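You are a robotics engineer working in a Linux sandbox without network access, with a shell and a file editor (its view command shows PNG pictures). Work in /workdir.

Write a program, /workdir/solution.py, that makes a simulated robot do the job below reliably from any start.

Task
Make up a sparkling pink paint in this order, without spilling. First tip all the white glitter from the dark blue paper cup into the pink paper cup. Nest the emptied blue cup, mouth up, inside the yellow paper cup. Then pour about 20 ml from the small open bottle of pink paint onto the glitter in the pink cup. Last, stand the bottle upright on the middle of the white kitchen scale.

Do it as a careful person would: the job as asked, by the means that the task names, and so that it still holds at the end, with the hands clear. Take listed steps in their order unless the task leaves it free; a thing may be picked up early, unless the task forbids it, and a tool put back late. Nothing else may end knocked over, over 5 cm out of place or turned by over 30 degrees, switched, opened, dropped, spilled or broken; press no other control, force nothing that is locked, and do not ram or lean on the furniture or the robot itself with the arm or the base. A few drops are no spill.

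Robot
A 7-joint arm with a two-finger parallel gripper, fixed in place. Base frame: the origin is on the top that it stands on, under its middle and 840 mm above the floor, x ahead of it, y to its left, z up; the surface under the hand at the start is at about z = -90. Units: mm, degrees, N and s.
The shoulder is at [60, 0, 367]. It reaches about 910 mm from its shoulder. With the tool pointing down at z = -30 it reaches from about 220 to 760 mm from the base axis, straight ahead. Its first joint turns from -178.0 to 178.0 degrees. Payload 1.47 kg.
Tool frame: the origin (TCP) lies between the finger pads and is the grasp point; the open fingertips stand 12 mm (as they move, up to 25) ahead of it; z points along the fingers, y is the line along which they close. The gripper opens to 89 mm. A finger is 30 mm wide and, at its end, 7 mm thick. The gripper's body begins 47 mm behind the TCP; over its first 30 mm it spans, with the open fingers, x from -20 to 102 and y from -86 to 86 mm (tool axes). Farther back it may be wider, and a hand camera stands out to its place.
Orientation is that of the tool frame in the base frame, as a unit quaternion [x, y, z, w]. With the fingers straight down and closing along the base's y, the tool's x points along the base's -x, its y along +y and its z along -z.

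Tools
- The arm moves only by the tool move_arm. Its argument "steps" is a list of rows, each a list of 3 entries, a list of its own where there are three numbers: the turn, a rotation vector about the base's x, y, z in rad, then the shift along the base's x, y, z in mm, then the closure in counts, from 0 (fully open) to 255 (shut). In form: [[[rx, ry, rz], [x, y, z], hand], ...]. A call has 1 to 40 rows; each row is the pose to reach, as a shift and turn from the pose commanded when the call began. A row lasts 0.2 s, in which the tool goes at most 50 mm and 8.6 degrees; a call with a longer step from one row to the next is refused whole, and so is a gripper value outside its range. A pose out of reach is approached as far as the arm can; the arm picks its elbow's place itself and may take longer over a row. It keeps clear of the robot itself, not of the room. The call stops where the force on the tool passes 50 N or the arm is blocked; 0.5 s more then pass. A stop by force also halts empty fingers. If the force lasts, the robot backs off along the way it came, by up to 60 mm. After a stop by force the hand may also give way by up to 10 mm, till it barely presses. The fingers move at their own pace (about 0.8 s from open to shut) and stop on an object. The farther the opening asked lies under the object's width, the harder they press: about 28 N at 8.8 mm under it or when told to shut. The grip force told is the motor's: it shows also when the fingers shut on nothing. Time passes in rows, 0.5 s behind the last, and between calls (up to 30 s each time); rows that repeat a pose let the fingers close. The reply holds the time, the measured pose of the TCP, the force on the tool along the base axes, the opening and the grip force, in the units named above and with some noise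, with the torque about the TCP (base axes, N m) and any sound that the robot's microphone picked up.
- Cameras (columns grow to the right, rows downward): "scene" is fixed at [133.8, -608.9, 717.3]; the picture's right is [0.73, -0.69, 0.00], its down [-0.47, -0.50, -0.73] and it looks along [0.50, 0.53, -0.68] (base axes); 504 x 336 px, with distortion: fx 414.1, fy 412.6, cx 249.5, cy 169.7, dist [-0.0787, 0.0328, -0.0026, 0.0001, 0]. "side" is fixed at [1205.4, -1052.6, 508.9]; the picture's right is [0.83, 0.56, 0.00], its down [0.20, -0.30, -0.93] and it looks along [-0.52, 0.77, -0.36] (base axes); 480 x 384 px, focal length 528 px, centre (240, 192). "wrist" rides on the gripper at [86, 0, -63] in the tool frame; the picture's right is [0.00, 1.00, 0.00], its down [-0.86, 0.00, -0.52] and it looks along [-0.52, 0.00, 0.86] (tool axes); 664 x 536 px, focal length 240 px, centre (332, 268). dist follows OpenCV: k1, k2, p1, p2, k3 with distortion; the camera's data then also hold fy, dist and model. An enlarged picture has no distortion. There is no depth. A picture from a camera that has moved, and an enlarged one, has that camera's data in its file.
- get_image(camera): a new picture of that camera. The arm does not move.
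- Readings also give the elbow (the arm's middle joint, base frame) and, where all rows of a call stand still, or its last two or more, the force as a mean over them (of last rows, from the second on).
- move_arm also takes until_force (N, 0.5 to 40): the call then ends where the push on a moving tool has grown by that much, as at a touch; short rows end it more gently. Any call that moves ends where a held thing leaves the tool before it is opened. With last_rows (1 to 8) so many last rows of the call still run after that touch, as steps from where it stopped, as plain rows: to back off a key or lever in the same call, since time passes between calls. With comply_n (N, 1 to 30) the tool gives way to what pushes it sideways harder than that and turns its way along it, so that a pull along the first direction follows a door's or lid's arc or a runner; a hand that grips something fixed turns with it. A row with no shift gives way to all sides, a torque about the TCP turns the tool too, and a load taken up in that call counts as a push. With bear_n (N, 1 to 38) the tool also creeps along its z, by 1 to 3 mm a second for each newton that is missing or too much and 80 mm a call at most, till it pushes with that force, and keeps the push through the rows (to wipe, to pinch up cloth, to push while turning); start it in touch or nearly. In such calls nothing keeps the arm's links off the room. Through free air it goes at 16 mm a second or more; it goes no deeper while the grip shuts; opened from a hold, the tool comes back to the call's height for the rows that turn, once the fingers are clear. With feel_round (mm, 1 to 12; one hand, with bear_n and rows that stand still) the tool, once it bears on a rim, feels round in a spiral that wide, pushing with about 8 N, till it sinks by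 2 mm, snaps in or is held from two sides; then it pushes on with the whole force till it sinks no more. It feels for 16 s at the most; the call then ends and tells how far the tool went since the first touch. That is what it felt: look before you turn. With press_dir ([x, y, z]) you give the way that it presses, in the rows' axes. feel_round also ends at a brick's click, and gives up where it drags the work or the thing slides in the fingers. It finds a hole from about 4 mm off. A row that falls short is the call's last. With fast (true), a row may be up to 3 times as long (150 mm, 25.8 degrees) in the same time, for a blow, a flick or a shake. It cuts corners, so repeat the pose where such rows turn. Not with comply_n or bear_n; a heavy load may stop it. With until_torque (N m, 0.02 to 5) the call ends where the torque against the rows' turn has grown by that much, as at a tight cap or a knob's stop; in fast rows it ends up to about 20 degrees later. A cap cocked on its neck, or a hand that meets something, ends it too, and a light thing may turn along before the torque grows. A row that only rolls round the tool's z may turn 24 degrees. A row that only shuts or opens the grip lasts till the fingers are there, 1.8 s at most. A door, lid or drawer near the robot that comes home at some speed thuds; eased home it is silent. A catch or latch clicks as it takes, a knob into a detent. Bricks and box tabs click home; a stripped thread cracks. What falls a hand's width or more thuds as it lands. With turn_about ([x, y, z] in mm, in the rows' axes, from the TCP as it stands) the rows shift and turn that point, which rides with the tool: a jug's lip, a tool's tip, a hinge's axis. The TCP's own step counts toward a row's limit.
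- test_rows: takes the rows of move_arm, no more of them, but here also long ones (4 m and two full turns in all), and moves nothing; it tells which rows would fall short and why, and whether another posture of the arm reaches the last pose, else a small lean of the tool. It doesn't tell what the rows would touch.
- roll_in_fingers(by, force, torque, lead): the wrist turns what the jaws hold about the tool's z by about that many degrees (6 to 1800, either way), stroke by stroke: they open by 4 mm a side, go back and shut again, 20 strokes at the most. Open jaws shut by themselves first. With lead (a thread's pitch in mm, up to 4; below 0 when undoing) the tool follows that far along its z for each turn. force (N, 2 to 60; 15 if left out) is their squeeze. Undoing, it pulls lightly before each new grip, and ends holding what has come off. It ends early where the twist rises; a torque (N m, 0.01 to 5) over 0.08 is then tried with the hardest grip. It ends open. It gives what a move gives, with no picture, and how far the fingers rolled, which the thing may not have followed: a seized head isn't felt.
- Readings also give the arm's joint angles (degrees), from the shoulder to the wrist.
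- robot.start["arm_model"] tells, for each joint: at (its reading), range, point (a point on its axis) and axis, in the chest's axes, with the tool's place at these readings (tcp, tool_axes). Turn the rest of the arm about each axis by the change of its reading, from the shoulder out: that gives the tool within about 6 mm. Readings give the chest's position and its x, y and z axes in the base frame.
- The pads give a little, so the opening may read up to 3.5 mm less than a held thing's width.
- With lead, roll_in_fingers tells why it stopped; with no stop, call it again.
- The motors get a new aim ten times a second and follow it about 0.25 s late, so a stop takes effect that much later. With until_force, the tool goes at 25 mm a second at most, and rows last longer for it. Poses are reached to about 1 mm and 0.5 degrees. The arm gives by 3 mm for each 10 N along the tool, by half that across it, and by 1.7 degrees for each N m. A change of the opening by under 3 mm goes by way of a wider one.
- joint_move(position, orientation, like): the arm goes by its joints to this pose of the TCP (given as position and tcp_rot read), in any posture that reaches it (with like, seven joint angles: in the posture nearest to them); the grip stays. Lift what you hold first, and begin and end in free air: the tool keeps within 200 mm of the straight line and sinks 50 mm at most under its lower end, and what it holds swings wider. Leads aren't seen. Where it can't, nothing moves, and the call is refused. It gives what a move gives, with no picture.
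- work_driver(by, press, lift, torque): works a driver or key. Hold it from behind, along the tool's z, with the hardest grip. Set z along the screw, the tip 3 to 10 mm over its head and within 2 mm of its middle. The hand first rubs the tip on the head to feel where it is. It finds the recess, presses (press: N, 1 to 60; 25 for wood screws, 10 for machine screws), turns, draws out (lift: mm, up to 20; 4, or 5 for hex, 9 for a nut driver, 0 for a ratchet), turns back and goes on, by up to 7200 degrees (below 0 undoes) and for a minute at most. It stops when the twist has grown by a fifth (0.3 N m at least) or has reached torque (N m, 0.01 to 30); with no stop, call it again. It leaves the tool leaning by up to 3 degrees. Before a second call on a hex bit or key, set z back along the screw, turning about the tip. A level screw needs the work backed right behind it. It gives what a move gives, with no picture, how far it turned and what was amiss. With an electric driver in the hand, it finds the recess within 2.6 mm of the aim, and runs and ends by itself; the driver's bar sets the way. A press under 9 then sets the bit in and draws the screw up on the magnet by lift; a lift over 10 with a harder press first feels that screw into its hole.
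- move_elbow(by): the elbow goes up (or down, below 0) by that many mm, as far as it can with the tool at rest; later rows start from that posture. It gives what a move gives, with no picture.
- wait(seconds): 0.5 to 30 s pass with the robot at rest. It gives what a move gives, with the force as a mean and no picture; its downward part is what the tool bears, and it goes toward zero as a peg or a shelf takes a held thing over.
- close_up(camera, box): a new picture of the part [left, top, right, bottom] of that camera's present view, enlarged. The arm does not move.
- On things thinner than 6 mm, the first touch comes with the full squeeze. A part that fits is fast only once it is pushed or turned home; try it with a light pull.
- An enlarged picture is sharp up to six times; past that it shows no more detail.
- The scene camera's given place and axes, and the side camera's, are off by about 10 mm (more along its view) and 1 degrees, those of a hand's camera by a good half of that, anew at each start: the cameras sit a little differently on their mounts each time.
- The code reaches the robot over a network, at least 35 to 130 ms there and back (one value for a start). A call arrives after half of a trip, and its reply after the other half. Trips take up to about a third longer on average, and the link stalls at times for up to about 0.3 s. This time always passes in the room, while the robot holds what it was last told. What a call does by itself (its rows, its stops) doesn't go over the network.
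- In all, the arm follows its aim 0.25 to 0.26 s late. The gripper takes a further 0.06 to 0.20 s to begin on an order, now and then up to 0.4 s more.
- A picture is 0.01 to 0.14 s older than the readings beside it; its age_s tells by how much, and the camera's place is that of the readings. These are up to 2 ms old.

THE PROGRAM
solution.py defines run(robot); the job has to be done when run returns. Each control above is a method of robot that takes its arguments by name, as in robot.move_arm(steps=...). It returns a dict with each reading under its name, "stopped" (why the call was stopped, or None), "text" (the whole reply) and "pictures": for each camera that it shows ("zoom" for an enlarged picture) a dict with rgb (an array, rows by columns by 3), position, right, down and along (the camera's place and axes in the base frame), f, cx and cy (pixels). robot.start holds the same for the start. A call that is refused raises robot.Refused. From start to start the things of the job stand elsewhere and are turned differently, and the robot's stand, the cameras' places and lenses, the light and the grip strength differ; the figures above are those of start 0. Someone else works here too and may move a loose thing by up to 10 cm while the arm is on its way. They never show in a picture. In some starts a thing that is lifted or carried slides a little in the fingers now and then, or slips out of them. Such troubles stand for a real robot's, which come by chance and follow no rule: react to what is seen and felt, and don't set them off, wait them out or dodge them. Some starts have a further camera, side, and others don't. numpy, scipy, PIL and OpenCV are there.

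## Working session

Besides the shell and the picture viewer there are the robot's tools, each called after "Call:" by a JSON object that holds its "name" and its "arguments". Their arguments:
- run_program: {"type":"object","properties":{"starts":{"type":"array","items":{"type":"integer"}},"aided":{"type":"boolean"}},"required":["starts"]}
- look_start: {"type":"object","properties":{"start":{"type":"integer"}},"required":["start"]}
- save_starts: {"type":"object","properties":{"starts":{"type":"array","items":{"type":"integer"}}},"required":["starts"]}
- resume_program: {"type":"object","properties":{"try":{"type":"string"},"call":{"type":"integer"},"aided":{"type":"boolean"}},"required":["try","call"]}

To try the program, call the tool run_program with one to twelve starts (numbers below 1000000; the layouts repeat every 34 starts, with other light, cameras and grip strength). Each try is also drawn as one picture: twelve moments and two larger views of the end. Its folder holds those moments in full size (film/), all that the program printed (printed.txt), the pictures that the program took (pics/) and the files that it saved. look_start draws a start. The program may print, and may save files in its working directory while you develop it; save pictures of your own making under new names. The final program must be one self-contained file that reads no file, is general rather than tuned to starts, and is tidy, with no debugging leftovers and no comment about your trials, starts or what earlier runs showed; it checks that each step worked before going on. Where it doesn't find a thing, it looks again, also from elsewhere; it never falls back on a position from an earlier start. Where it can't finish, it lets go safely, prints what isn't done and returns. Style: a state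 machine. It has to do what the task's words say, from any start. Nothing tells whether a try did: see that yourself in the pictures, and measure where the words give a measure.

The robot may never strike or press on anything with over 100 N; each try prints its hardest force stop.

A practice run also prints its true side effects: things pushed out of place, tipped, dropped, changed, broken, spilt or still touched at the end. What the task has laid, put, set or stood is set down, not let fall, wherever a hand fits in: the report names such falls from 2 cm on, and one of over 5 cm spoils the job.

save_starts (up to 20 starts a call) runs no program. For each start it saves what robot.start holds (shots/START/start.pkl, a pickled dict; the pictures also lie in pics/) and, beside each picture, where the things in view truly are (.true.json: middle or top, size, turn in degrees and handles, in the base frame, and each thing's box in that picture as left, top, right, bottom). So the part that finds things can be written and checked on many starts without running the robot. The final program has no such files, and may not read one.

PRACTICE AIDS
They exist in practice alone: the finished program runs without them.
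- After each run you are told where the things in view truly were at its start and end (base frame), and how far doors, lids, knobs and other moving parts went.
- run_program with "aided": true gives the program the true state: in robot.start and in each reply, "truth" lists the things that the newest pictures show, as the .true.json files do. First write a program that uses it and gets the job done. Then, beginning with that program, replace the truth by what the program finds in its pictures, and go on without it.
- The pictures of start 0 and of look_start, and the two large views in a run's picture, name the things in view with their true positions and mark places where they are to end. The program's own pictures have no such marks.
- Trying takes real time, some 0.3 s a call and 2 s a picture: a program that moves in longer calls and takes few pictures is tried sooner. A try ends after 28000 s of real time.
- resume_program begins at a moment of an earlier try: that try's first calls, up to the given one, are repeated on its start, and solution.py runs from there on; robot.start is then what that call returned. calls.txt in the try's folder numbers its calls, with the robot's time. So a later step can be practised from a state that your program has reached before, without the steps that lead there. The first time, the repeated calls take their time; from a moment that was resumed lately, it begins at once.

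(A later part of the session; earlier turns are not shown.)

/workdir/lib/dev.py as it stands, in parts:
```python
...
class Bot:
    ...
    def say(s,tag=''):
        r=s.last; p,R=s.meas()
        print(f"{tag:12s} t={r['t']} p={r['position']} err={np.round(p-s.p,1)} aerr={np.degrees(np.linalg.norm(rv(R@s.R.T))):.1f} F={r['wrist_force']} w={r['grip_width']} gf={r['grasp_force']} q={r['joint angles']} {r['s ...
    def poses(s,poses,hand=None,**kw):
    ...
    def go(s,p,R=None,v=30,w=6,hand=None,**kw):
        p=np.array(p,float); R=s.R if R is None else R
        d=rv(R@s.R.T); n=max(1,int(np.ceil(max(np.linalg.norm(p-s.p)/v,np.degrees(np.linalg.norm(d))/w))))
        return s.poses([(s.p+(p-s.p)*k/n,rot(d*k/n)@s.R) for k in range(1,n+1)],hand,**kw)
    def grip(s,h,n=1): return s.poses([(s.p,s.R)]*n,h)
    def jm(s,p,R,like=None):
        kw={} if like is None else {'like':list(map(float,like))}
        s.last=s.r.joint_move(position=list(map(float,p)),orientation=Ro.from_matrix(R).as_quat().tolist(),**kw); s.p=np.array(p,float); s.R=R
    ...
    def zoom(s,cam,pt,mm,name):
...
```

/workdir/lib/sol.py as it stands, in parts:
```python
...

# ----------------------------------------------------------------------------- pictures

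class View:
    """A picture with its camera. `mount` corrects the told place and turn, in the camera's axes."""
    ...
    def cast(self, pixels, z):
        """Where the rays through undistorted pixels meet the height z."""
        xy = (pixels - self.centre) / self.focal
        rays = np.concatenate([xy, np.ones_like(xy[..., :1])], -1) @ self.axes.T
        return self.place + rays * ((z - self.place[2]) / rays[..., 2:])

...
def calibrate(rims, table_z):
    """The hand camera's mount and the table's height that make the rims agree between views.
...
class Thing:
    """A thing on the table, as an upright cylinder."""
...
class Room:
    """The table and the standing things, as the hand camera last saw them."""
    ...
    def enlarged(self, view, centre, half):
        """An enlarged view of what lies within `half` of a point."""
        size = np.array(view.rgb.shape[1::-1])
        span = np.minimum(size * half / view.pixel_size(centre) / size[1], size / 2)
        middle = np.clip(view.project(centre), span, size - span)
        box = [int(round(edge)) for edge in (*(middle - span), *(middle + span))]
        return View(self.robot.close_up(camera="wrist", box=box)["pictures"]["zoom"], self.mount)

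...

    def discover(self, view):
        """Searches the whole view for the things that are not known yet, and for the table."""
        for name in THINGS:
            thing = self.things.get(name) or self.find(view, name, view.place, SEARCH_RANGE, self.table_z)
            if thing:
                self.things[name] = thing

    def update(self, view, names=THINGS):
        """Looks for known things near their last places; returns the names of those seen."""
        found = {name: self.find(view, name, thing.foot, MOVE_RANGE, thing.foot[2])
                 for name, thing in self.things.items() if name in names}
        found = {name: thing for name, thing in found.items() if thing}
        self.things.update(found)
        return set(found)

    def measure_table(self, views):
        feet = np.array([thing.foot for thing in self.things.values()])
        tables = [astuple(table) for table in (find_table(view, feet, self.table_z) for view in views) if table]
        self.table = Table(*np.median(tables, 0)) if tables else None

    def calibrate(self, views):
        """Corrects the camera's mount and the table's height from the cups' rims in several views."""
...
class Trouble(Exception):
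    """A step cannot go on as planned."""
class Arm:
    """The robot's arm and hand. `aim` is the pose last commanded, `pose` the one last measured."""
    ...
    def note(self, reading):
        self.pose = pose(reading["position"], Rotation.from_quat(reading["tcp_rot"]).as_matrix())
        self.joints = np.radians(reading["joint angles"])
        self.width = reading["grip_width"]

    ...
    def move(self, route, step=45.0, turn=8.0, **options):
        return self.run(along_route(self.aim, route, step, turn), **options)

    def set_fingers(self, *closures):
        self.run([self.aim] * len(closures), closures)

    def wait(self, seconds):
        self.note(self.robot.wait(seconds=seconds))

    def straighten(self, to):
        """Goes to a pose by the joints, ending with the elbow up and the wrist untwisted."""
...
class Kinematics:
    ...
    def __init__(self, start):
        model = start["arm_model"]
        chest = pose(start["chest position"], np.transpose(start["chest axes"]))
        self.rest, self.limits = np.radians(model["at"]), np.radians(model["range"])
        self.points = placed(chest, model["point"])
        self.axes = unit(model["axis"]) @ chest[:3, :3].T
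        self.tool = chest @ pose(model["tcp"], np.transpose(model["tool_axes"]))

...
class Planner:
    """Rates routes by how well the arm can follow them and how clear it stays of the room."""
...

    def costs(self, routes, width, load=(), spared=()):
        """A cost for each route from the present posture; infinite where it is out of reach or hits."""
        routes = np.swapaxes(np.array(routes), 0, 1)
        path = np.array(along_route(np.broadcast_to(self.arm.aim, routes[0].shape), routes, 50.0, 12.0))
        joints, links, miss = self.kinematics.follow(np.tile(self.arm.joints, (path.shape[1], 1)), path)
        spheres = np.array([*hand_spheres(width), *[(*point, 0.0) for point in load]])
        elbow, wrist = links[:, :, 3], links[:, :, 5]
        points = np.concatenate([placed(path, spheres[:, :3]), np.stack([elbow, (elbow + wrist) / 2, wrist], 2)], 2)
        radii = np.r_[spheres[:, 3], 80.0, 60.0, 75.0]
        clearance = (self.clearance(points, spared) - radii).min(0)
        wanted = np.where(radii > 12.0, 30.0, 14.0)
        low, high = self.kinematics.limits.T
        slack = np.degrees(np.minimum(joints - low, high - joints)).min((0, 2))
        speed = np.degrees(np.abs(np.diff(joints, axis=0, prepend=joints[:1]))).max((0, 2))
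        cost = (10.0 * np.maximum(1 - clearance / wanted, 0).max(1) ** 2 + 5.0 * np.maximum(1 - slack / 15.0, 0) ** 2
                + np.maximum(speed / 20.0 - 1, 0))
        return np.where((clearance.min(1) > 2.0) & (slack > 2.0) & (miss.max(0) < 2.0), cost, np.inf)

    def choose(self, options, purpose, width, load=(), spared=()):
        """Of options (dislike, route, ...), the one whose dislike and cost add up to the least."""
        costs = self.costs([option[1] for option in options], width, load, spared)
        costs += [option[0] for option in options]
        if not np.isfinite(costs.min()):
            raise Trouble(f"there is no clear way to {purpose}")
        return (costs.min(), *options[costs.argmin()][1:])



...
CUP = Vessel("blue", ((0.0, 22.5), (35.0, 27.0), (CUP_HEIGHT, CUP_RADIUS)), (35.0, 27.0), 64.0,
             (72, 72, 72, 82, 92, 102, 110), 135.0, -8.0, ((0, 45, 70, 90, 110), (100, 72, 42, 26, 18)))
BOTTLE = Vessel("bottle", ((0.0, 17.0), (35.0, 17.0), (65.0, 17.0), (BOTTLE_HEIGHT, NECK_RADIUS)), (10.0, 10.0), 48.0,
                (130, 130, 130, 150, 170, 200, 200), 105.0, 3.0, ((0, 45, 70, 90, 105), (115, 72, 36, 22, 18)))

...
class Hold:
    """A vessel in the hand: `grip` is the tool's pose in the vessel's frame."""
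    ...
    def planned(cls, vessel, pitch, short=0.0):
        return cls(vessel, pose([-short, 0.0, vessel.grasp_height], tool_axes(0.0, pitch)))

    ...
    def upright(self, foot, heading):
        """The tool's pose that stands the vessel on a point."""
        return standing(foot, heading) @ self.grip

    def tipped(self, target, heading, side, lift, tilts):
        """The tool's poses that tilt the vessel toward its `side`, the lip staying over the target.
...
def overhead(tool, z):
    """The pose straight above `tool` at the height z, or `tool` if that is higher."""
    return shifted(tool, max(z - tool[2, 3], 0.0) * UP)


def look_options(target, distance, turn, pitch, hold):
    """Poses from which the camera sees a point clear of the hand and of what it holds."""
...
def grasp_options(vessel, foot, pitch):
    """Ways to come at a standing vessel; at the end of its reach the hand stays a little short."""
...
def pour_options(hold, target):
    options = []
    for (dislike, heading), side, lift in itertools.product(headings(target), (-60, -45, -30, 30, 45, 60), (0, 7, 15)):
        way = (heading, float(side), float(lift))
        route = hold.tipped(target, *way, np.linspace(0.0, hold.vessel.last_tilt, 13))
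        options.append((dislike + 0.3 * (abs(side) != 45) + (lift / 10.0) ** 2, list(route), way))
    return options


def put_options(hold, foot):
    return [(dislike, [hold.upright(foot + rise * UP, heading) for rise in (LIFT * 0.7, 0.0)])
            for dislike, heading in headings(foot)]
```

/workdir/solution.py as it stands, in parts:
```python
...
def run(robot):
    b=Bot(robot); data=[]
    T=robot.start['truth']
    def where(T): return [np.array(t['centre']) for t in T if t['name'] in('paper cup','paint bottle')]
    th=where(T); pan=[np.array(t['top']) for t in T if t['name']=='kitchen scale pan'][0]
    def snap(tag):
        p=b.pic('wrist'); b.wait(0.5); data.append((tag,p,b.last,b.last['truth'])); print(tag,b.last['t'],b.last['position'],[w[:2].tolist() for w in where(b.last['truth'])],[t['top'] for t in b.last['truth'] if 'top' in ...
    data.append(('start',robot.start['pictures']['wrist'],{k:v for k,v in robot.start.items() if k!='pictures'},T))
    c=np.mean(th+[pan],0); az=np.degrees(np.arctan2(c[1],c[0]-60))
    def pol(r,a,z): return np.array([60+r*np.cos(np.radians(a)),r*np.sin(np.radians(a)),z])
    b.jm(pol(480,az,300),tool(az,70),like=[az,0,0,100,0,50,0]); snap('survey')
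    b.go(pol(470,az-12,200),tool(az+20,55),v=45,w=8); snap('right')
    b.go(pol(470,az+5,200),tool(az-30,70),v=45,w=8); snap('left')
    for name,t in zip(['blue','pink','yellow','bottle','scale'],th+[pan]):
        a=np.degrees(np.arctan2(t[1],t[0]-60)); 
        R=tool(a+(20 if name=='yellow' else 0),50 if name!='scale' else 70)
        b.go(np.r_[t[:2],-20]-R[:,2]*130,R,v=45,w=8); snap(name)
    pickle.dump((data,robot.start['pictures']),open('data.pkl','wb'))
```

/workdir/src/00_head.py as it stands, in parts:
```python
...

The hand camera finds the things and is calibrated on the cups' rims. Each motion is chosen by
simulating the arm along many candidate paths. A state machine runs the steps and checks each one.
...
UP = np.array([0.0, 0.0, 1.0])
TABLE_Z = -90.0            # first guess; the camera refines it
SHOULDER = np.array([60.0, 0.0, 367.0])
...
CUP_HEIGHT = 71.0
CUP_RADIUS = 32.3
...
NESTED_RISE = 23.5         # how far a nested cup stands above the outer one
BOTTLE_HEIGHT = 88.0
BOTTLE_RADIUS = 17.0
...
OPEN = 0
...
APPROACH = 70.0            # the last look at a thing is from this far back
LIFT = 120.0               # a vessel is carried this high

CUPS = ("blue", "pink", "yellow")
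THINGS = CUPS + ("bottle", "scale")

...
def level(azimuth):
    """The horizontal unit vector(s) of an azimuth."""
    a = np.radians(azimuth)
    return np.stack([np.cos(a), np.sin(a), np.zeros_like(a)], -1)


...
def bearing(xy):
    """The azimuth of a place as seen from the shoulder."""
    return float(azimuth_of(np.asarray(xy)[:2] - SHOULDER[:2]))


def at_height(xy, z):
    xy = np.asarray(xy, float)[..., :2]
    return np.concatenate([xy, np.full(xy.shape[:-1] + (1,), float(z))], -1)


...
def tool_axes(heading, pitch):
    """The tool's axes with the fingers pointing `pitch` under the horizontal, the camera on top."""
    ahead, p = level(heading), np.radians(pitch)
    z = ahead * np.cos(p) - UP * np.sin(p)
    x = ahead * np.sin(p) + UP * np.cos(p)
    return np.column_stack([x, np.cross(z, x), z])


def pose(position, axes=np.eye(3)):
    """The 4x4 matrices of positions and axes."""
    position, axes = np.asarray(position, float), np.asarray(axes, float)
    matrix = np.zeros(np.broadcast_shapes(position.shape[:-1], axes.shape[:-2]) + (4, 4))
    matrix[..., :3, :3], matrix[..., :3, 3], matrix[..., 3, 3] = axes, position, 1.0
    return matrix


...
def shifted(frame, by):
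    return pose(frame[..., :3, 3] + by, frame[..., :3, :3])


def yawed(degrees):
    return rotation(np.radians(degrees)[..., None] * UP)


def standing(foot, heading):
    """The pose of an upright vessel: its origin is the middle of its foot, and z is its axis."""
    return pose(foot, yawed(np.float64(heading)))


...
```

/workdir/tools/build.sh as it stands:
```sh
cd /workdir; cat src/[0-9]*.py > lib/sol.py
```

```bash
cd /workdir; python - <<'EOF'
r=open('src/30_routes.py').read()
r=r.replace("135.0, -8.0, ((0, 45, 70, 90, 110), (100, 72, 42, 26, 18)))","130.0, -8.0, ((0, 45, 70, 90, 110, 130), (100, 72, 42, 26, 20, 28)))")
r=r.replace("((0, 45, 70, 90, 105), (115, 72, 36, 22, 18)))","((0, 45, 70, 90, 105), (125, 82, 50, 34, 28)))")
r=r.replace("(0, 7, 15)):","(0, 8, 16)):")
open('src/30_routes.py','w').write(r)
EOF
cat > src/40_job.py <<'EOF'

# ----------------------------------------------------------------------------- the job

class State(Enum):
    SURVEY = auto()
    TAKE_CUP = auto()
    TIP_GLITTER = auto()
    NEST_CUP = auto()
    TAKE_BOTTLE = auto()
    POUR_PAINT = auto()
    STAND_BOTTLE = auto()
    DONE = auto()


class Job:
    def __init__(self, robot):
        self.robot, self.arm, self.room = robot, Arm(robot), Room(robot)
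        self.planner = Planner(self.arm, self.room)
        self.hold = None

    def run(self):
        steps = {State.SURVEY: self.survey, State.TAKE_CUP: self.take_cup, State.TIP_GLITTER: self.tip_glitter,
                 State.NEST_CUP: self.nest_cup, State.TAKE_BOTTLE: self.take_bottle,
                 State.POUR_PAINT: self.pour_paint, State.STAND_BOTTLE: self.stand_bottle}
        state = State.SURVEY
        while state is not State.DONE:
            state = steps[state]()

    # ---- moving and looking

    def choose(self, options, purpose, spared=()):
        load = self.hold.load if self.hold and not spared else ()
        return self.planner.choose(options, purpose, self.arm.width, load, spared)[1:]

    def look(self, name, distance=LOOK_DISTANCE, turn=0.0, pitch=55.0):
        thing = self.room.things[name]
        options = look_options(thing.top, distance + 1.5 * (thing.radius - CUP_RADIUS), turn, pitch, self.hold)
        route, = self.choose(options, f"a view of the {name}")
        self.arm.move(route)
        return self.room.view()

    def locate(self, name):
        """Finds a thing from close by. If it is not seen, looks again from farther off and from the sides."""
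        viewpoints = iter(((300.0, 0.0), (250.0, 40.0), (250.0, -40.0), (380.0, 20.0), (380.0, -20.0)))
        viewpoint = None
        for _ in range(9):
            before = self.room.things[name].foot
            seen = name in self.room.update(self.look(name, *viewpoint or ()))
            if seen and not viewpoint and np.linalg.norm(self.room.things[name].foot - before) < 40.0:
                return self.room.things[name]
            viewpoint = None if seen else next(viewpoints, None)
        raise Trouble(f"the {name} is not to be found")

    def stays(self, name, slack):
        """Whether a thing is seen now, and no farther than `slack` from its last place."""
        before = self.room.things[name].foot
        seen = self.room.update(self.room.view(), [name])
        return bool(seen) and np.linalg.norm(self.room.things[name].foot - before) < slack

    def rise(self):
        self.arm.move([overhead(self.arm.aim, self.room.table_z + 180.0)], step=25.0)

    # ---- taking and putting

    def best_pitch(self, vessel, goal, support):
        """The fingers' pitch that suits the grasp, the pour and the putting down alike."""
        things, costs = self.room.things, {}
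        for pitch in PITCHES:
            hold = Hold.planned(vessel, pitch)
            stations = ((grasp_options(vessel, things[vessel.name].foot, pitch), OPEN_WIDTH, (), [vessel.name]),
                        (pour_options(hold, things["pink"].top), hold.width, hold.load, [vessel.name]),
                        (put_options(hold, goal), hold.width, (), [vessel.name, support]))
            costs[pitch] = ((pitch - 42.0) / 15.0) ** 2 + sum(
                min(self.planner.costs(options, *rest).min(), limit)
                for (options, *rest), limit in zip(stations, (np.inf, 60.0, 60.0)))
        return min(costs, key=costs.get)

    def take(self, vessel, goal, support):
        name, arm = vessel.name, self.arm
        for _ in range(4):
            thing = self.locate(name)
            options = grasp_options(vessel, thing.foot, self.best_pitch(vessel, goal, support))
            (near, *_), hold, heading = self.choose(options, f"the {name}", [name])
            arm.move([near], step=30.0)
            if not self.stays(name, 10.0):
                continue
            arm.move([hold.upright(self.room.things[name].foot, heading)], step=15.0)
            if self.stays(name, 6.0):
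                break
            arm.move([near], step=20.0)
        else:
            raise Trouble(f"the {name} does not stay between the fingers")
        foot = self.room.things[name].foot
        aside = (foot - arm.pose[:3, 3]) @ arm.pose[:3, 1]
        arm.move([shifted(arm.aim, aside * arm.pose[:3, 1])])
        arm.set_fingers(*vessel.closures)
        arm.wait(2.0)
        self.hold = Hold(vessel, np.linalg.inv(standing(foot, heading)) @ arm.pose)
        del self.room.things[name]
        arm.move([shifted(arm.aim, 15.0 * UP)], step=5.0)
        arm.move([shifted(arm.aim, (LIFT - 15.0) * UP)], step=20.0)
        self.room.view()

    def put(self, foot, support, force):
        (above, down), = self.choose(put_options(self.hold, foot), f"the {support}", [support])
        self.arm.move([above], step=35.0)
        self.room.view()
        return down

    def let_go(self):
        self.arm.set_fingers(*np.linspace(self.arm.closure, OPEN, 6)[1:])
        self.hold = None
        self.arm.move([self.arm.aim @ pose([0.0, 0.0, -APPROACH])], step=20.0)
        self.rise()

    # ---- the states

    def survey(self):
        arm, room = self.arm, self.room
        views = [View(self.robot.start["pictures"]["wrist"])]
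        room.discover(views[0])
        scene = self.robot.start["pictures"]["scene"]
        hints = [arm.pose[:3, 3], View(scene).cast(np.array([scene["cx"], scene["cy"]]), TABLE_Z)]
        for count, (swing, turn, pitch, reach, z) in enumerate(OVERVIEWS):
            feet = [thing.foot for thing in room.things.values()]
            heading = bearing(np.mean(feet if len(feet) > 1 else feet + hints, 0)) + swing
            tool = pose(at_height(SHOULDER + reach * level(heading), z), tool_axes(heading + turn, pitch))
            if count == 0:
                arm.move([pose(tool[:3, 3], yawed(heading - bearing(arm.aim[:3, 3])) @ arm.aim[:3, :3])])
                arm.straighten(tool)
            else:
                arm.move([tool])
            views.append(room.view())
            room.discover(views[-1])
            if count >= 2 and len(room.things) == len(THINGS):
                break
        else:
            raise Trouble("not found: " + ", ".join(name for name in THINGS if name not in room.things))
        room.measure_table(views)
        for name, turn, pitch in (("yellow", -20.0, 45.0), ("pink", 25.0, 80.0), ("pink", -25.0, 45.0)):
            views.append(self.look(name, 170.0, turn, pitch))
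        room.calibrate(views)
        for view in views:
            room.update(view)
        return State.TAKE_CUP

    def take_cup(self):
        self.take(CUP, self.room.things["yellow"].foot + NEST_RELEASE * UP, "yellow")
        return State.TIP_GLITTER

    def tip_glitter(self):
        target = self.locate("pink").top
        route, way = self.choose(pour_options(self.hold, target), "pour")
        self.arm.move(route[:1], step=35.0)
        self.arm.move(list(self.hold.tipped(target, *way, np.arange(0.0, 61.0, 5.0))))
        self.stays("pink", 5.0)
        self.arm.run(list(self.hold.tipped(target, *way, [*np.arange(65.0, 95.0, 5.0), *np.arange(95.0, 130.1, 2.5)])))
        self.arm.wait(2.0)
        self.room.view()
        self.arm.move(list(self.hold.tipped(target, *way, np.arange(125.0, -1.0, -5.0))))
        self.room.view()
        return State.NEST_CUP

    def nest_cup(self):
        yellow = self.locate("yellow")
        down = self.put(yellow.foot + NEST_RELEASE * UP, "yellow", 2.5)
        self.arm.move([shifted(down, 45.0 * UP)], step=20.0)
        self.arm.move([down], step=5.0, until_force=2.5)
        self.let_go()
        self.room.things["blue"] = Thing(yellow.foot + NESTED_RISE * UP, CUP_RADIUS, CUP_HEIGHT)
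        del self.room.things["yellow"]
        self.locate("blue")
        return State.TAKE_BOTTLE

    def take_bottle(self):
        view = self.look("pink", 150.0)
        self.room.enlarged(view, self.room.things["pink"].top - 20 * UP, 50.0)
        self.take(BOTTLE, self.room.things["scale"].top, "scale")
        return State.POUR_PAINT

    def pour_paint(self):
        target = self.locate("pink").top
        route, way = self.choose(pour_options(self.hold, target), "pour")
        self.arm.move(route[:1], step=35.0)
        self.arm.move(list(self.hold.tipped(target, *way, np.arange(0.0, 56.0, 5.0))))
        self.stays("pink", 5.0)
        self.arm.run(list(self.hold.tipped(target, *way, [62, 69, 76, 83, 90, 97, 97, 97, 90, 83, 76, 69, 62, 55])))
        self.arm.wait(3.0)
        self.room.enlarged(self.room.view(), target - 20 * UP, 50.0)
        self.arm.move(list(self.hold.tipped(target, *way, np.arange(50.0, -1.0, -5.0))))
        view = self.look("pink", 170.0)
        self.room.enlarged(view, target - 20 * UP, 50.0)
        return State.STAND_BOTTLE

    def stand_bottle(self):
        scale = self.locate("scale")
        down = self.put(scale.top, "scale", 3.0)
        self.arm.move([shifted(down, 15.0 * UP)], step=20.0)
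        self.arm.move([shifted(down, -10.0 * UP)], step=2.0, until_force=3.0)
        self.let_go()
        self.room.things["bottle"] = Thing(scale.top, BOTTLE_RADIUS, BOTTLE_HEIGHT)
        self.locate("bottle")
        return State.DONE


def run(robot):
    Job(robot).run()
EOF
python - <<'EOF'
h=open('/workdir/src/00_head.py').read()
h=h.replace('''
CUPS = ("blue"''','''LOOK_DISTANCE = 200.0
OPEN_WIDTH = 89.0
NEST_RELEASE = 34.0        # the held cup is let go this far above the outer one, just before the fingers touch
PITCHES = (30.0, 36.0, 42.0, 48.0, 55.0)
OVERVIEWS = ((0, 0, 70, 480, 300), (-12, 20, 55, 470, 200), (5, -30, 70, 470, 200),   # swing, turn, pitch, reach, z
             (0, 0, 85, 560, 380), (-25, 0, 60, 450, 300), (8, 15, 60, 450, 300), (0, 0, 45, 560, 150))

CUPS = ("blue"''')
open('/workdir/src/00_head.py','w').write(h)
a=open('/workdir/src/20_arm.py').read()
i=a.index('    def costs('); 
a=a.replace('''    def costs(self, routes, width, load=(), spared=()):
        """A cost for each route from the present posture; infinite where it is out of reach or hits."""
        routes = np.swapaxes(np.array(routes), 0, 1)
''','''    def costs(self, options, width, load=(), spared=()):
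        """The cost of each option (dislike, route, ...); infinite where it is out of reach or hits."""
        routes = np.swapaxes(np.array([option[1] for option in options]), 0, 1)
''').replace('''                + np.maximum(speed / 20.0 - 1, 0))
''','''                + np.maximum(speed / 20.0 - 1, 0) + [option[0] for option in options])
''')
i=a.index('    def choose(')
a=a[:i].rstrip('\n')+'\n\n\n'
open('/workdir/src/20_arm.py','w').write(a)
j=open('/workdir/src/40_job.py').read()
j=j.replace('''        return self.planner.choose(options, purpose, self.arm.width, load, spared)[1:]
''','''        costs = self.planner.costs(options, self.arm.width, load, spared)
        if not np.isfinite(costs.min()):
            raise Trouble(f"there is no clear way to {purpose}")
        return options[costs.argmin()][1:]
''')
open('/workdir/src/40_job.py','w').write(j)
EOF
cat > lib/spy.py <<'EOF'
"""Dev wrapper: logs calls, truth and pictures of a run of lib/sol.py."""
import sys, pickle, traceback, time, inspect, numpy as np
from PIL import Image
import sol as S
np.set_printoptions(precision=1,suppress=True,linewidth=220)
def ctx():
    return '/'.join(f.function for f in inspect.stack()[::-1] if f.filename.endswith('sol.py') and f.function not in('run','move','view','<dictcomp>'))
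class Spy:
    def __init__(s,robot):
        s.r=robot; s.start=robot.start; s.Refused=robot.Refused; s.f=open('log.txt','w'); s.n=0; s.pics=[]; s.last=robot.start; s.truth=robot.start.get('truth'); s.job=None; s.seen={}
    def log(s,*a): print(*a,file=s.f,flush=True)
    def __getattr__(s,name):
        fn=getattr(s.r,name)
        def call(**kw):
            s.n+=1; r=fn(**kw); c=ctx()
            if r.get('truth'): s.truth=r['truth']
            if 'position' in r:
                s.last=r
                extra={k:v for k,v in r.items() if k not in('stopped','t','position','tcp_rot','wrist_force','moment','grip_width','grasp_force','joint angles','elbow','chest position','chest axes','truth','text','pictures','mean force') and not k.startswith('joints allow')}
                s.log(f"{s.n:3d} {c:28s} {name[:4]}{len(kw.get('steps',[])) or ''} t={r['t']} p={r['position']} F={r['wrist_force']} w={r['grip_width']} g={r['grasp_force']} q={np.round(r['joint angles']).astype(int).tolist()}",r['stopped'] or '',extra or '')
                s.changes()
            for cam,p in (r.get('pictures') or {}).items():
                j=s.job; s.pics.append(dict(n=s.n,ctx=c,cam=cam,pic=p,last={k:v for k,v in s.last.items() if k not in('pictures','text')},truth=s.truth,mount=j.room.mount.copy(),tz=j.room.table_z,grip=j.hold and (j.hold.vessel.name,j.hold.grip.copy()),things={k:(t.foot.copy()) for k,t in j.room.things.items()}))
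                Image.fromarray(p['rgb']).save(f"p{s.n:03d}.jpg",quality=90); s.log(f"{s.n:3d} {c:28s} PIC {cam}")
            return r
        return call
    def changes(s):
        T=s.truth or []; out=[]
        for kind in('paper cup','paint bottle','kitchen scale'):
            now=[(*t['centre'],t.get('tilt',0)) for t in T if t['name']==kind]
            if now!=s.seen.get(kind): out+=[f"{kind.split()[1]}{[int(x) for x in v]}" for v in now if v not in s.seen.get(kind,[])]
            s.seen[kind]=now
        if out: s.log('        truth:',*out)
def wrap(spy,cls,name,show):
    fn=getattr(cls,name)
    def w(self,*a,**k):
        r=fn(self,*a,**k)
        try: m=show(self,a,r)
        except Exception as e: m=f'show failed {e!r}'
        if m is not None: spy.log(f'      [{name}]',m)
        return r
    setattr(cls,name,w)
def run(robot,Job=None,keep=True):
    spy=Spy(robot); t0=time.time()
    import builtins
    def pr(*a): spy.log('PRINT',*a); builtins.print(*a)
    S.print=pr
    wrap(spy,S.Room,'update',lambda self,a,r:' '.join(f'{n}{self.things[n].foot}' for n in sorted(r)))
    wrap(spy,S.Room,'discover',lambda self,a,r:' '.join(f'{n}{t.foot[:2]}' for n,t in self.things.items()))
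    wrap(spy,S.Room,'measure_table',lambda self,a,r:self.table and np.array(S.astuple(self.table)))
    wrap(spy,S.Room,'calibrate',lambda self,a,r:f'{self.mount[:3]} {np.degrees(self.mount[3:])} tz {self.table_z:.1f}')
    wrap(spy,S.Planner,'costs',lambda self,a,r:None if 'best_pitch' in ctx() else f'best {r.min():.1f} of {np.isfinite(r).sum()}/{len(r)} '+' '.join(str(np.round(x,0)) if not isinstance(x,S.Hold) else f'short {-x.grip[0,3]:.0f}' for x in a[0][r.argmin()][2:]))
    wrap(spy,S.Job,'best_pitch',lambda self,a,r:r)
    for cls,name in getattr(S,'WATCH',[])+[(S.Job,n) for n in('check_hold','paint_in_cup','pour_for','recover') if hasattr(S.Job,n)]:
        wrap(spy,cls,name,lambda self,a,r:f'{a} -> {r}')
    spy.job=job=(Job or S.Job)(spy); spy.changes()
    try: job.run()
    except Exception as e:
        spy.log(traceback.format_exc()); print('EXC',repr(e)[:200])
    spy.log('END real %.0f s'%(time.time()-t0))
    if keep: pickle.dump(spy.pics,open('pics.pkl','wb'))
EOF
cat > tools/dev_solution.py <<'EOF'
import sys; sys.path.insert(0,'/workdir/lib')
import spy
def run(robot): spy.run(robot)
EOF
cp tools/dev_solution.py solution.py; sh tools/build.sh; python -c "import sys; sys.path.insert(0,'lib'); import sol, spy"; df -h /workdir | tail -1
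```

```text
/dev/vda        252G  1.8G   80G   3% /
```

Call:
{"name": "run_program", "arguments": {"starts": [6,0], "aided": true}}

```text
start 6: the program ran to its end; ended at 45 s after 31 calls; force stops 0; side effects: blue cup tipped; blue cup is still touched; picture: runs/009_start6/film.png
truly, at the start (base frame, mm): paper cup middle [723.0, -168.0, -54.0], turned -56.0 degrees; paper cup middle [626.0, -12.0, -54.0], turned 163.0 degrees; paper cup middle [620.0, 110.0, -54.0], turned -134.0 degrees; paint bottle middle [609.0, -305.0, -46.0], turned 27.0 degrees; kitchen scale pan top [408.0, 28.0, -72.0], turned 0.0 degrees
truly, at the end (base frame, mm): paper cup middle [600.0, 36.0, 45.0], turned -91.0 degrees; paper cup middle [626.0, -12.0, -54.0], turned 163.0 degrees; paper cup middle [620.0, 110.0, -54.0], turned -134.0 degrees; paint bottle middle [609.0, -305.0, -46.0], turned 27.0 degrees; kitchen scale pan top [408.0, 28.0, -72.0], turned 0.0 degrees; kitchen scale tare button middle [463.0, -76.0, -71.0], slid to -0.0 (shut 0.0, open 2.0); kitchen scale middle [408.0, 10.0, -81.0], turned 0.0 degrees; fabric blossom middle [847.0, -18.0, -84.0], turned 50.0 degrees; fabric blossom middle [846.0, -81.0, -84.0], turned 0.0 degrees; lamp cord middle [713.0, 275.0, -65.0]; paper plate middle [878.0, -50.0, -82.0], turned 0.0 degrees; lamp plug middle [630.0, 338.0, 70.0], turned 0.0 degrees; paper plate middle [878.0, 145.0, -82.0], turned 0.0 degrees; fabric blossom middle [911.0, -17.0, -84.0], turned 75.0 degrees; lamp button middle [920.0, 263.0, -56.0], slid to -0.0 (shut 0.0, open 3.0); sponge middle [180.0, 10.0, 16.0]
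truly, parts that move: kitchen scale tare button slides from 0 (shut) to 2 (open) mm: -0 at the start, -0 to -0 on the way, -0 at the end; lamp button slides from 0 (shut) to 3 (open) mm: -0 at the start, -0 to -0 on the way, -0 at the end
EXC Refused('row 1 steps farther than a row can; nothing moved')

start 0: the program ran to its end; ended at 42 s after 27 calls; force stops 0; side effects: blue cup is still touched; picture: runs/009_start0/film.png
truly, at the start (base frame, mm): paper cup middle [785.0, -399.0, -54.0], turned -55.0 degrees; paper cup middle [606.0, -218.0, -54.0], turned 152.0 degrees; paper cup middle [623.0, 97.0, -54.0], turned 125.0 degrees; paint bottle middle [746.0, -278.0, -46.0], turned 176.0 degrees; kitchen scale pan top [458.0, -64.0, -72.0], turned 0.0 degrees; sponge middle [230.0, -90.0, 16.0]; kitchen scale middle [458.0, -82.0, -81.0], turned 0.0 degrees; kitchen scale tare button middle [513.0, -168.0, -71.0], slid to -0.0 (shut 0.0, open 2.0)
truly, at the end (base frame, mm): paper cup middle [522.0, -151.0, 54.0], turned -78.0 degrees; paper cup middle [606.0, -218.0, -54.0], turned 152.0 degrees; paper cup middle [623.0, 97.0, -54.0], turned 125.0 degrees; paint bottle middle [746.0, -278.0, -46.0], turned 176.0 degrees; kitchen scale pan top [458.0, -64.0, -72.0], turned 0.0 degrees; kitchen scale tare button middle [513.0, -168.0, -71.0], slid to -0.0 (shut 0.0, open 2.0); kitchen scale middle [458.0, -82.0, -81.0], turned 0.0 degrees; sponge middle [230.0, -90.0, 16.0]; lamp plug middle [680.0, 238.0, 70.0], turned 0.0 degrees; fabric blossom middle [896.0, -181.0, -84.0], turned 0.0 degrees; fabric blossom middle [897.0, -118.0, -84.0], turned 50.0 degrees; lamp cord middle [763.0, 175.0, -65.0]
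truly, parts that move: kitchen scale tare button slides from 0 (shut) to 2 (open) mm: -0 at the start, -0 to -0 on the way, -0 at the end; lamp button slides from 0 (shut) to 3 (open) mm: -0 at the start, -0 to -0 on the way, -0 at the end
EXC Trouble('there is no clear way to pour')
```

```bash
cd /workdir; cut -c1-260 runs/009_start6/log.txt; echo; cut -c1-260 runs/009_start0/log.txt | tail -32
```

```text
        truth: cup[723, -168, -54, 0] cup[626, -12, -54, 0] cup[620, 110, -54, 0] bottle[609, -305, -46, 0]
      [discover] blue[ 731.  -168.5] pink[630.7 -11.9] yellow[623.4 111. ] bottle[ 617.6 -308.3] scale[408.3  23.7]
  1 survey                       move10 t=3.8 p=[535.3, -62.0, 299.6] F=[1.2, -0.8, 0.3] w=89.0 g=0.1 q=[-36, 4, 29, 117, -2, 59, 124]  
        truth: scale[408, 10, -81, 0]
  2 survey/straighten            join t=7.0 p=[535.8, -62.1, 300.5] F=[-0.4, 0.5, 0.1] w=89.0 g=0.0 q=[-8, -8, 1, 138, 0, 30, 0]  
  3 survey                       PIC wrist
      [discover] blue[ 731.  -168.5] pink[630.7 -11.9] yellow[623.4 111. ] bottle[ 617.6 -308.3] scale[408.3  23.7]
  4 survey                       move4 t=8.6 p=[504.8, -156.8, 201.0] F=[-0.4, -0.8, 0.6] w=89.0 g=0.0 q=[-1, 4, -14, 142, 91, 10, -103]  
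  5 survey                       PIC wrist
      [discover] blue[ 731.  -168.5] pink[630.7 -11.9] yellow[623.4 111. ] bottle[ 617.6 -308.3] scale[408.3  23.7]
  6 survey                       move5 t=10.7 p=[528.3, -20.4, 200.4] F=[0.2, -0.6, 0.2] w=89.0 g=0.2 q=[78, 16, -75, 143, 11, 17, 28]  
  7 survey                       PIC wrist
      [discover] blue[ 731.  -168.5] pink[630.7 -11.9] yellow[623.4 111. ] bottle[ 617.6 -308.3] scale[408.3  23.7]
      [measure_table] [   0.6  306.   310.  -410. ]
      [costs] best 1.0 of 50/99 
  8 survey/look                  move5 t=13.4 p=[537.7, 116.3, 48.2] F=[-0.1, 0.5, 0.1] w=89.0 g=0.0 q=[35, 39, -14, 140, 15, -25, 16]  
  9 survey/look                  PIC wrist
      [costs] best 0.0 of 97/99 
 10 survey/look                  move5 t=15.2 p=[577.5, -41.3, 73.4] F=[0.2, 0.4, -0.3] w=89.0 g=0.0 q=[-31, 35, 23, 124, -21, 17, -22]  
 11 survey/look                  PIC wrist
      [costs] best 0.0 of 67/99 
 12 survey/look                  move9 t=17.9 p=[543.8, 42.0, 36.9] F=[0.1, -0.6, -0.8] w=89.0 g=0.1 q=[53, 55, -24, 135, 45, -32, 28]  
 13 survey/look                  PIC wrist
      [calibrate] [2.5 1.8 3. ] [0.5 0.1 0.3] tz -89.7
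      [update] blue[ 723.1 -168.4  -89.7] bottle[ 611.4 -305.8  -89.7] pink[626.3 -12.5 -89.7] scale[407.1  25.9 -89.7] yellow[620.  109.7 -89.7]
      [update] blue[ 723.2 -168.9  -89.7] bottle[ 609.5 -307.6  -89.7] pink[626.  -12.9 -89.7] scale[408.7  26.5 -89.7] yellow[620.  109.1 -89.7]
      [update] blue[ 722.5 -168.3  -89.7] bottle[ 609.3 -306.6  -89.7] pink[625.5 -12.4 -89.7] scale[408.   26.7 -89.7] yellow[619.5 109.6 -89.7]
      [update] blue[ 723.6 -168.1  -89.7] bottle[ 610.2 -307.5  -89.7] pink[626.2 -12.2 -89.7] scale[409.   27.  -89.7] yellow[620.  109.8 -89.7]
      [update] pink[625.8 -12.2 -89.7] yellow[619.4 109.8 -89.7]
      [update] blue[ 723.3 -168.7  -89.7] bottle[ 608.6 -311.4  -89.7] pink[626.  -12.5 -89.7] scale[410.4  27.1 -89.7] yellow[620.  109.6 -89.7]
      [update] blue[ 723.3 -169.2  -89.7] bottle[ 610.2 -312.2  -89.7] pink[625.9 -12.7 -89.7] yellow[619.9 109.4 -89.7]
      [costs] best 0.0 of 70/99 
 14 take_cup/take/locate/look    move5 t=23.3 p=[622.4, -143.0, 69.2] F=[0.4, 0.3, -0.3] w=89.0 g=0.1 q=[-6, 43, -13, 126, -19, -25, 21]  
 15 take_cup/take/locate/look    PIC wrist
      [update] blue[ 723.  -168.5  -89.7] bottle[ 608.4 -307.7  -89.7] pink[623.9 -13.7 -89.7]
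      [best_pitch] 30.0
      [costs] best 0.0 of 32/44 short 0 -14.0
 16 take_cup/take                move4 t=26.7 p=[663.7, -153.0, 9.2] F=[-0.6, -0.1, 0.4] w=89.0 g=0.1 q=[0, 74, -17, 109, 0, -60, 19]  
 17 take_cup/take/stays          PIC wrist
      [update] blue[ 723.  -168.6  -89.7]
 18 take_cup/take                move5 t=28.4 p=[723.0, -170.2, -24.2] F=[0.4, -0.2, 0.6] w=89.0 g=0.1 q=[-3, 83, -16, 88, -1, -50, 19]  
 19 take_cup/take/stays          PIC wrist
      [update] blue[ 722.7 -168.5  -89.7]
 20 take_cup/take                move1 t=29.3 p=[723.4, -167.7, -24.3] F=[0.2, 0.7, 0.0] w=89.0 g=0.1 q=[-3, 83, -16, 88, 0, -50, 19]  
 21 take_cup/take/set_fingers    move7 t=31.8 p=[722.5, -168.2, -23.7] F=[-1.3, -0.3, 2.5] w=51.4 g=4.6 q=[-2, 83, -16, 89, 1, -50, 19]  
 22 take_cup/take/wait           wait t=34.4 p=[722.6, -168.2, -23.7] F=[-0.9, -1.0, 2.9] w=51.4 g=3.4 q=[-2, 83, -16, 89, 1, -50, 19]  
        truth: cup[724, -168, -54, 0]
 23 take_cup/take                move3 t=35.5 p=[724.0, -167.0, -9.5] F=[-0.9, -0.3, 0.6] w=51.4 g=3.9 q=[-2, 81, -16, 91, 0, -50, 19]  
        truth: cup[725, -167, -40, 0]
 24 take_cup/take                move6 t=37.3 p=[723.4, -167.6, 93.4] F=[0.0, 0.1, -0.2] w=51.4 g=4.2 q=[-1, 62, -18, 107, -4, -47, 19]  
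        truth: cup[724, -168, 63, 0]
 25 take_cup/take                PIC wrist
      [costs] best 0.9 of 12/33 
 26 tip_glitter/locate/look      move5 t=39.0 p=[539.0, -124.1, 82.3] F=[-0.3, -0.1, 0.1] w=51.4 g=3.7 q=[-9, 61, -25, 131, -41, -82, 12]  
        truth: cup[540, -124, 51, 0]
 27 tip_glitter/locate/look      PIC wrist
      [update] bottle[ 609.9 -307.8  -89.7] pink[625.9 -12.7 -89.7] yellow[619.9 109.4 -89.7]
      [costs] best 0.8 of 52/198 [ 29. -30.   0.]
 28 tip_glitter                  move4 t=40.8 p=[583.5, -18.4, 77.2] F=[-0.1, -0.2, -0.2] w=51.4 g=3.8 q=[-2, 62, -22, 123, -47, -76, 12]  
        truth: cup[585, -18, 46, 0]
 29 tip_glitter                  move18 t=45.0 p=[609.4, 11.2, 61.6] F=[0.4, -1.0, 0.6] w=51.4 g=3.3 q=[6, 49, -24, 104, -99, -32, 154]  
        truth: cup[600, 36, 45, 60]
 30 tip_glitter/stays            PIC wrist
      [update] pink[626.1 -12.4 -89.7]
Traceback (most recent call last):
  File "/workdir/lib/spy.py", line 57, in run
    try: job.run()
         ~~~~~~~^^
  File "/workdir/lib/sol.py", line 875, in run
    state = steps[state]()
  File "/workdir/lib/sol.py", line 1008, in tip_glitter
    self.arm.run(list(self.hold.tipped(target, *way, [*np.arange(65.0, 95.0, 5.0), *np.arange(95.0, 130.1, 2.5)])))
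    ~~~~~~~~~~~~^^^^^^^^^^^^^^^^^^^^^^^^^^^^^^^^^^^^^^^^^^^^^^^^^^^^^^^^^^^^^^^^^^^^^^^^^^^^^^^^^^^^^^^^^^^^^^^^^^^
  File "/workdir/lib/sol.py", line 611, in run
    reply = self.robot.move_arm(steps=rows, **options)
  File "/workdir/lib/spy.py", line 15, in call
    s.n+=1; r=fn(**kw); c=ctx()
              ~~^^^^^^
Refused: row 1 steps farther than a row can; nothing moved

END real 95 s

 19 take_cup/take/stays          PIC wrist
      [update] blue[ 785.  -397.7  -89.1]
 20 take_cup/take                move1 t=31.0 p=[771.7, -393.6, -24.9] F=[-0.1, 0.5, -0.5] w=88.6 g=0.1 q=[-41, 102, 36, 34, -17, 4, -32]  
 21 take_cup/take/set_fingers    move7 t=33.5 p=[771.8, -393.8, -24.2] F=[-0.7, -0.3, 1.2] w=52.3 g=4.4 q=[-41, 102, 36, 34, -17, 4, -32]  
        truth: cup[787, -397, -54, 1]
 22 take_cup/take/wait           wait t=36.1 p=[771.8, -393.6, -24.3] F=[-1.0, 0.8, 0.0] w=52.3 g=3.7 q=[-42, 102, 36, 34, -17, 4, -32]  
        truth: cup[787, -397, -54, 0]
 23 take_cup/take                move3 t=37.5 p=[771.4, -393.1, -10.3] F=[-1.0, -0.5, -0.2] w=52.3 g=3.4 q=[-44, 97, 33, 42, -18, 2, -28]  
        truth: cup[786, -397, -40, 0]
 24 take_cup/take                move6 t=39.4 p=[770.1, -392.5, 95.1] F=[-0.2, -0.5, 0.9] w=52.3 g=3.8 q=[-47, 75, 27, 66, -16, -1, -20]  
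        truth: cup[785, -396, 65, 0]
 25 take_cup/take                PIC wrist
      [costs] best 0.1 of 24/33 
 26 tip_glitter/locate/look      move9 t=42.0 p=[509.6, -142.2, 84.2] F=[0.9, 0.4, 0.7] w=52.3 g=3.3 q=[-11, 44, 10, 146, 33, -59, -1]  
        truth: cup[522, -151, 54, 0] scale[458, -82, -81, 0]
 27 tip_glitter/locate/look      PIC wrist
      [update] bottle[ 747.9 -278.1  -89.1] pink[ 605.9 -217.   -89.1] yellow[623.1  98.5 -89.1]
      [costs] best inf of 0/198 [-97. -60.   0.]
Traceback (most recent call last):
  File "/workdir/lib/spy.py", line 57, in run
    try: job.run()
         ~~~~~~~^^
  File "/workdir/lib/sol.py", line 875, in run
    state = steps[state]()
  File "/workdir/lib/sol.py", line 1004, in tip_glitter
    route, way = self.choose(pour_options(self.hold, target), "pour")
                 ~~~~~~~~~~~^^^^^^^^^^^^^^^^^^^^^^^^^^^^^^^^^^^^^^^^^
  File "/workdir/lib/sol.py", line 883, in choose
    raise Trouble(f"there is no clear way to {purpose}")
sol.Trouble: there is no clear way to pour

END real 81 s
```

```bash
cd /workdir; ls runs/009_start6 runs/009_start6/film runs/009_start6/pics | head -80
```

```text
runs/009_start6:
calls.txt
film
film.png
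log.txt
p003.jpg
p005.jpg
p007.jpg
p009.jpg
p011.jpg
p013.jpg
p015.jpg
p017.jpg
p019.jpg
p025.jpg
p027.jpg
p030.jpg
pics
pics.pkl
printed.txt
solution.py

runs/009_start6/film:
00_0s.png
01_7s.png
02_7s.png
03_13s.png
04_23s.png
05_23s.png
06_28s.png
07_28s.png
08_34s.png
09_41s.png
10_41s.png
11_45s.png

runs/009_start6/pics:
000_scene.json
000_scene.png
000_side.json
000_side.png
000_wrist.json
000_wrist.png
004_wrist.json
004_wrist.png
006_wrist.json
006_wrist.png
008_wrist.json
008_wrist.png
011_wrist.json
011_wrist.png
013_wrist.json
013_wrist.png
015_wrist.json
015_wrist.png
018_wrist.json
018_wrist.png
020_wrist.json
020_wrist.png
023_wrist.json
023_wrist.png
030_wrist.json
030_wrist.png
032_wrist.json
032_wrist.png
036_wrist.json
036_wrist.png
```

View /workdir/runs/009_start6/film.png

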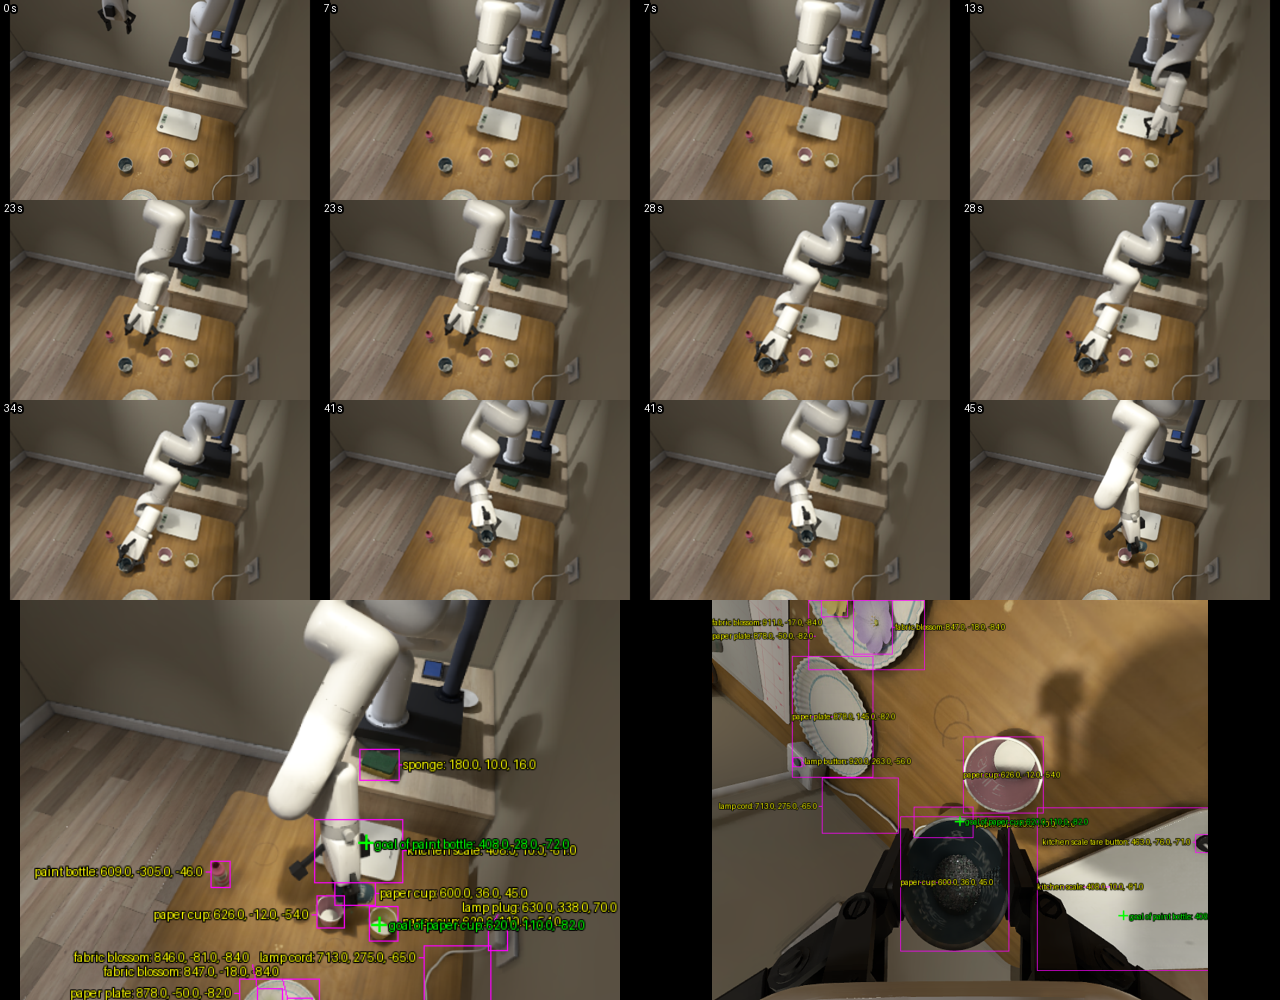

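```bash
cd /workdir; cat > solution.py <<'EOF'
import sys; sys.path.insert(0,'/workdir/lib')
from dev import *
def run(robot):
    b=Bot(robot); out=[]
    def snap(tag):
        for cam in('side','scene'):
            p=b.zoom(cam,b.p-b.R[:,2]*170,260,f'{tag}_{cam}')
    b.jm([560,-200,200],tool(-25,50),like=[-25,0,0,100,0,30,0])
    b.go([620,-200,130],tool(20,15)); b.say('a'); snap('a')
    b.go([560,-330,130],tool(-55,15)); b.say('b'); snap('b')
    b.jm([620,-260,130],tool(-25,15),like=[-25,50,0,120,0,-70,0]); b.say('c'); snap('c')
    pickle.dump(robot.start,open('start.pkl','wb'))
EOF
```

```text
(no output)
```

Call:
{"name": "run_program", "arguments": {"starts": [0]}}

```text
start 0: the program ran to its end; ended at 12 s after 10 calls; force stops 0; side effects: none; picture: runs/010_start0/film.png
truly, at the start (base frame, mm): paper cup middle [785.0, -399.0, -54.0], turned -55.0 degrees; paper cup middle [606.0, -218.0, -54.0], turned 152.0 degrees; paper cup middle [623.0, 97.0, -54.0], turned 125.0 degrees; paint bottle middle [746.0, -278.0, -46.0], turned 176.0 degrees; kitchen scale pan top [458.0, -64.0, -72.0], turned 0.0 degrees; sponge middle [230.0, -90.0, 16.0]; kitchen scale middle [458.0, -82.0, -81.0], turned 0.0 degrees; kitchen scale tare button middle [513.0, -168.0, -71.0], slid to -0.0 (shut 0.0, open 2.0)
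truly, at the end (base frame, mm): paper cup middle [785.0, -399.0, -54.0], turned -55.0 degrees; paper cup middle [606.0, -218.0, -54.0], turned 152.0 degrees; paper cup middle [623.0, 97.0, -54.0], turned 125.0 degrees; paint bottle middle [746.0, -278.0, -46.0], turned 176.0 degrees; kitchen scale pan top [458.0, -64.0, -72.0], turned 0.0 degrees; kitchen scale tare button middle [513.0, -168.0, -71.0], slid to -0.0 (shut 0.0, open 2.0); kitchen scale middle [458.0, -82.0, -81.0], turned 0.0 degrees; fabric blossom middle [896.0, -181.0, -84.0], turned 0.0 degrees; fabric blossom middle [897.0, -118.0, -84.0], turned 50.0 degrees; paper plate middle [928.0, -150.0, -82.0], turned 0.0 degrees; fabric blossom middle [962.0, -182.0, -84.0], turned 25.0 degrees; fabric blossom middle [961.0, -117.0, -84.0], turned 75.0 degrees; sponge middle [230.0, -90.0, 16.0]
truly, parts that move: kitchen scale tare button slides from 0 (shut) to 2 (open) mm: -0 at the start, -0 to -0 on the way, -0 at the end
a            t=6.3 p=[618.8, -200.2, 130.4] err=[-1.2 -0.2  0.4] aerr=0.3 F=[0.1, -0.2, 0.0] w=88.6 gf=0.0 q=[-46.3, 66.2, 3.4, 100.8, -69.2, -67.2, 11.3]  
b            t=9.9 p=[560.0, -330.6, 130.9] err=[ 0.  -0.6  0.9] aerr=0.2 F=[0.5, 0.6, -0.1] w=88.6 gf=0.0 q=[-35.4, 64.4, 18.5, 114.3, 30.6, -81.0, -16.1]  
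c            t=11.6 p=[620.2, -259.6, 130.5] err=[0.2 0.4 0.5] aerr=0.3 F=[1.0, 0.4, 0.2] w=88.6 gf=0.0 q=[-24.4, 61.0, -0.3, 118.9, 0.5, -75.0, 0.1]
```

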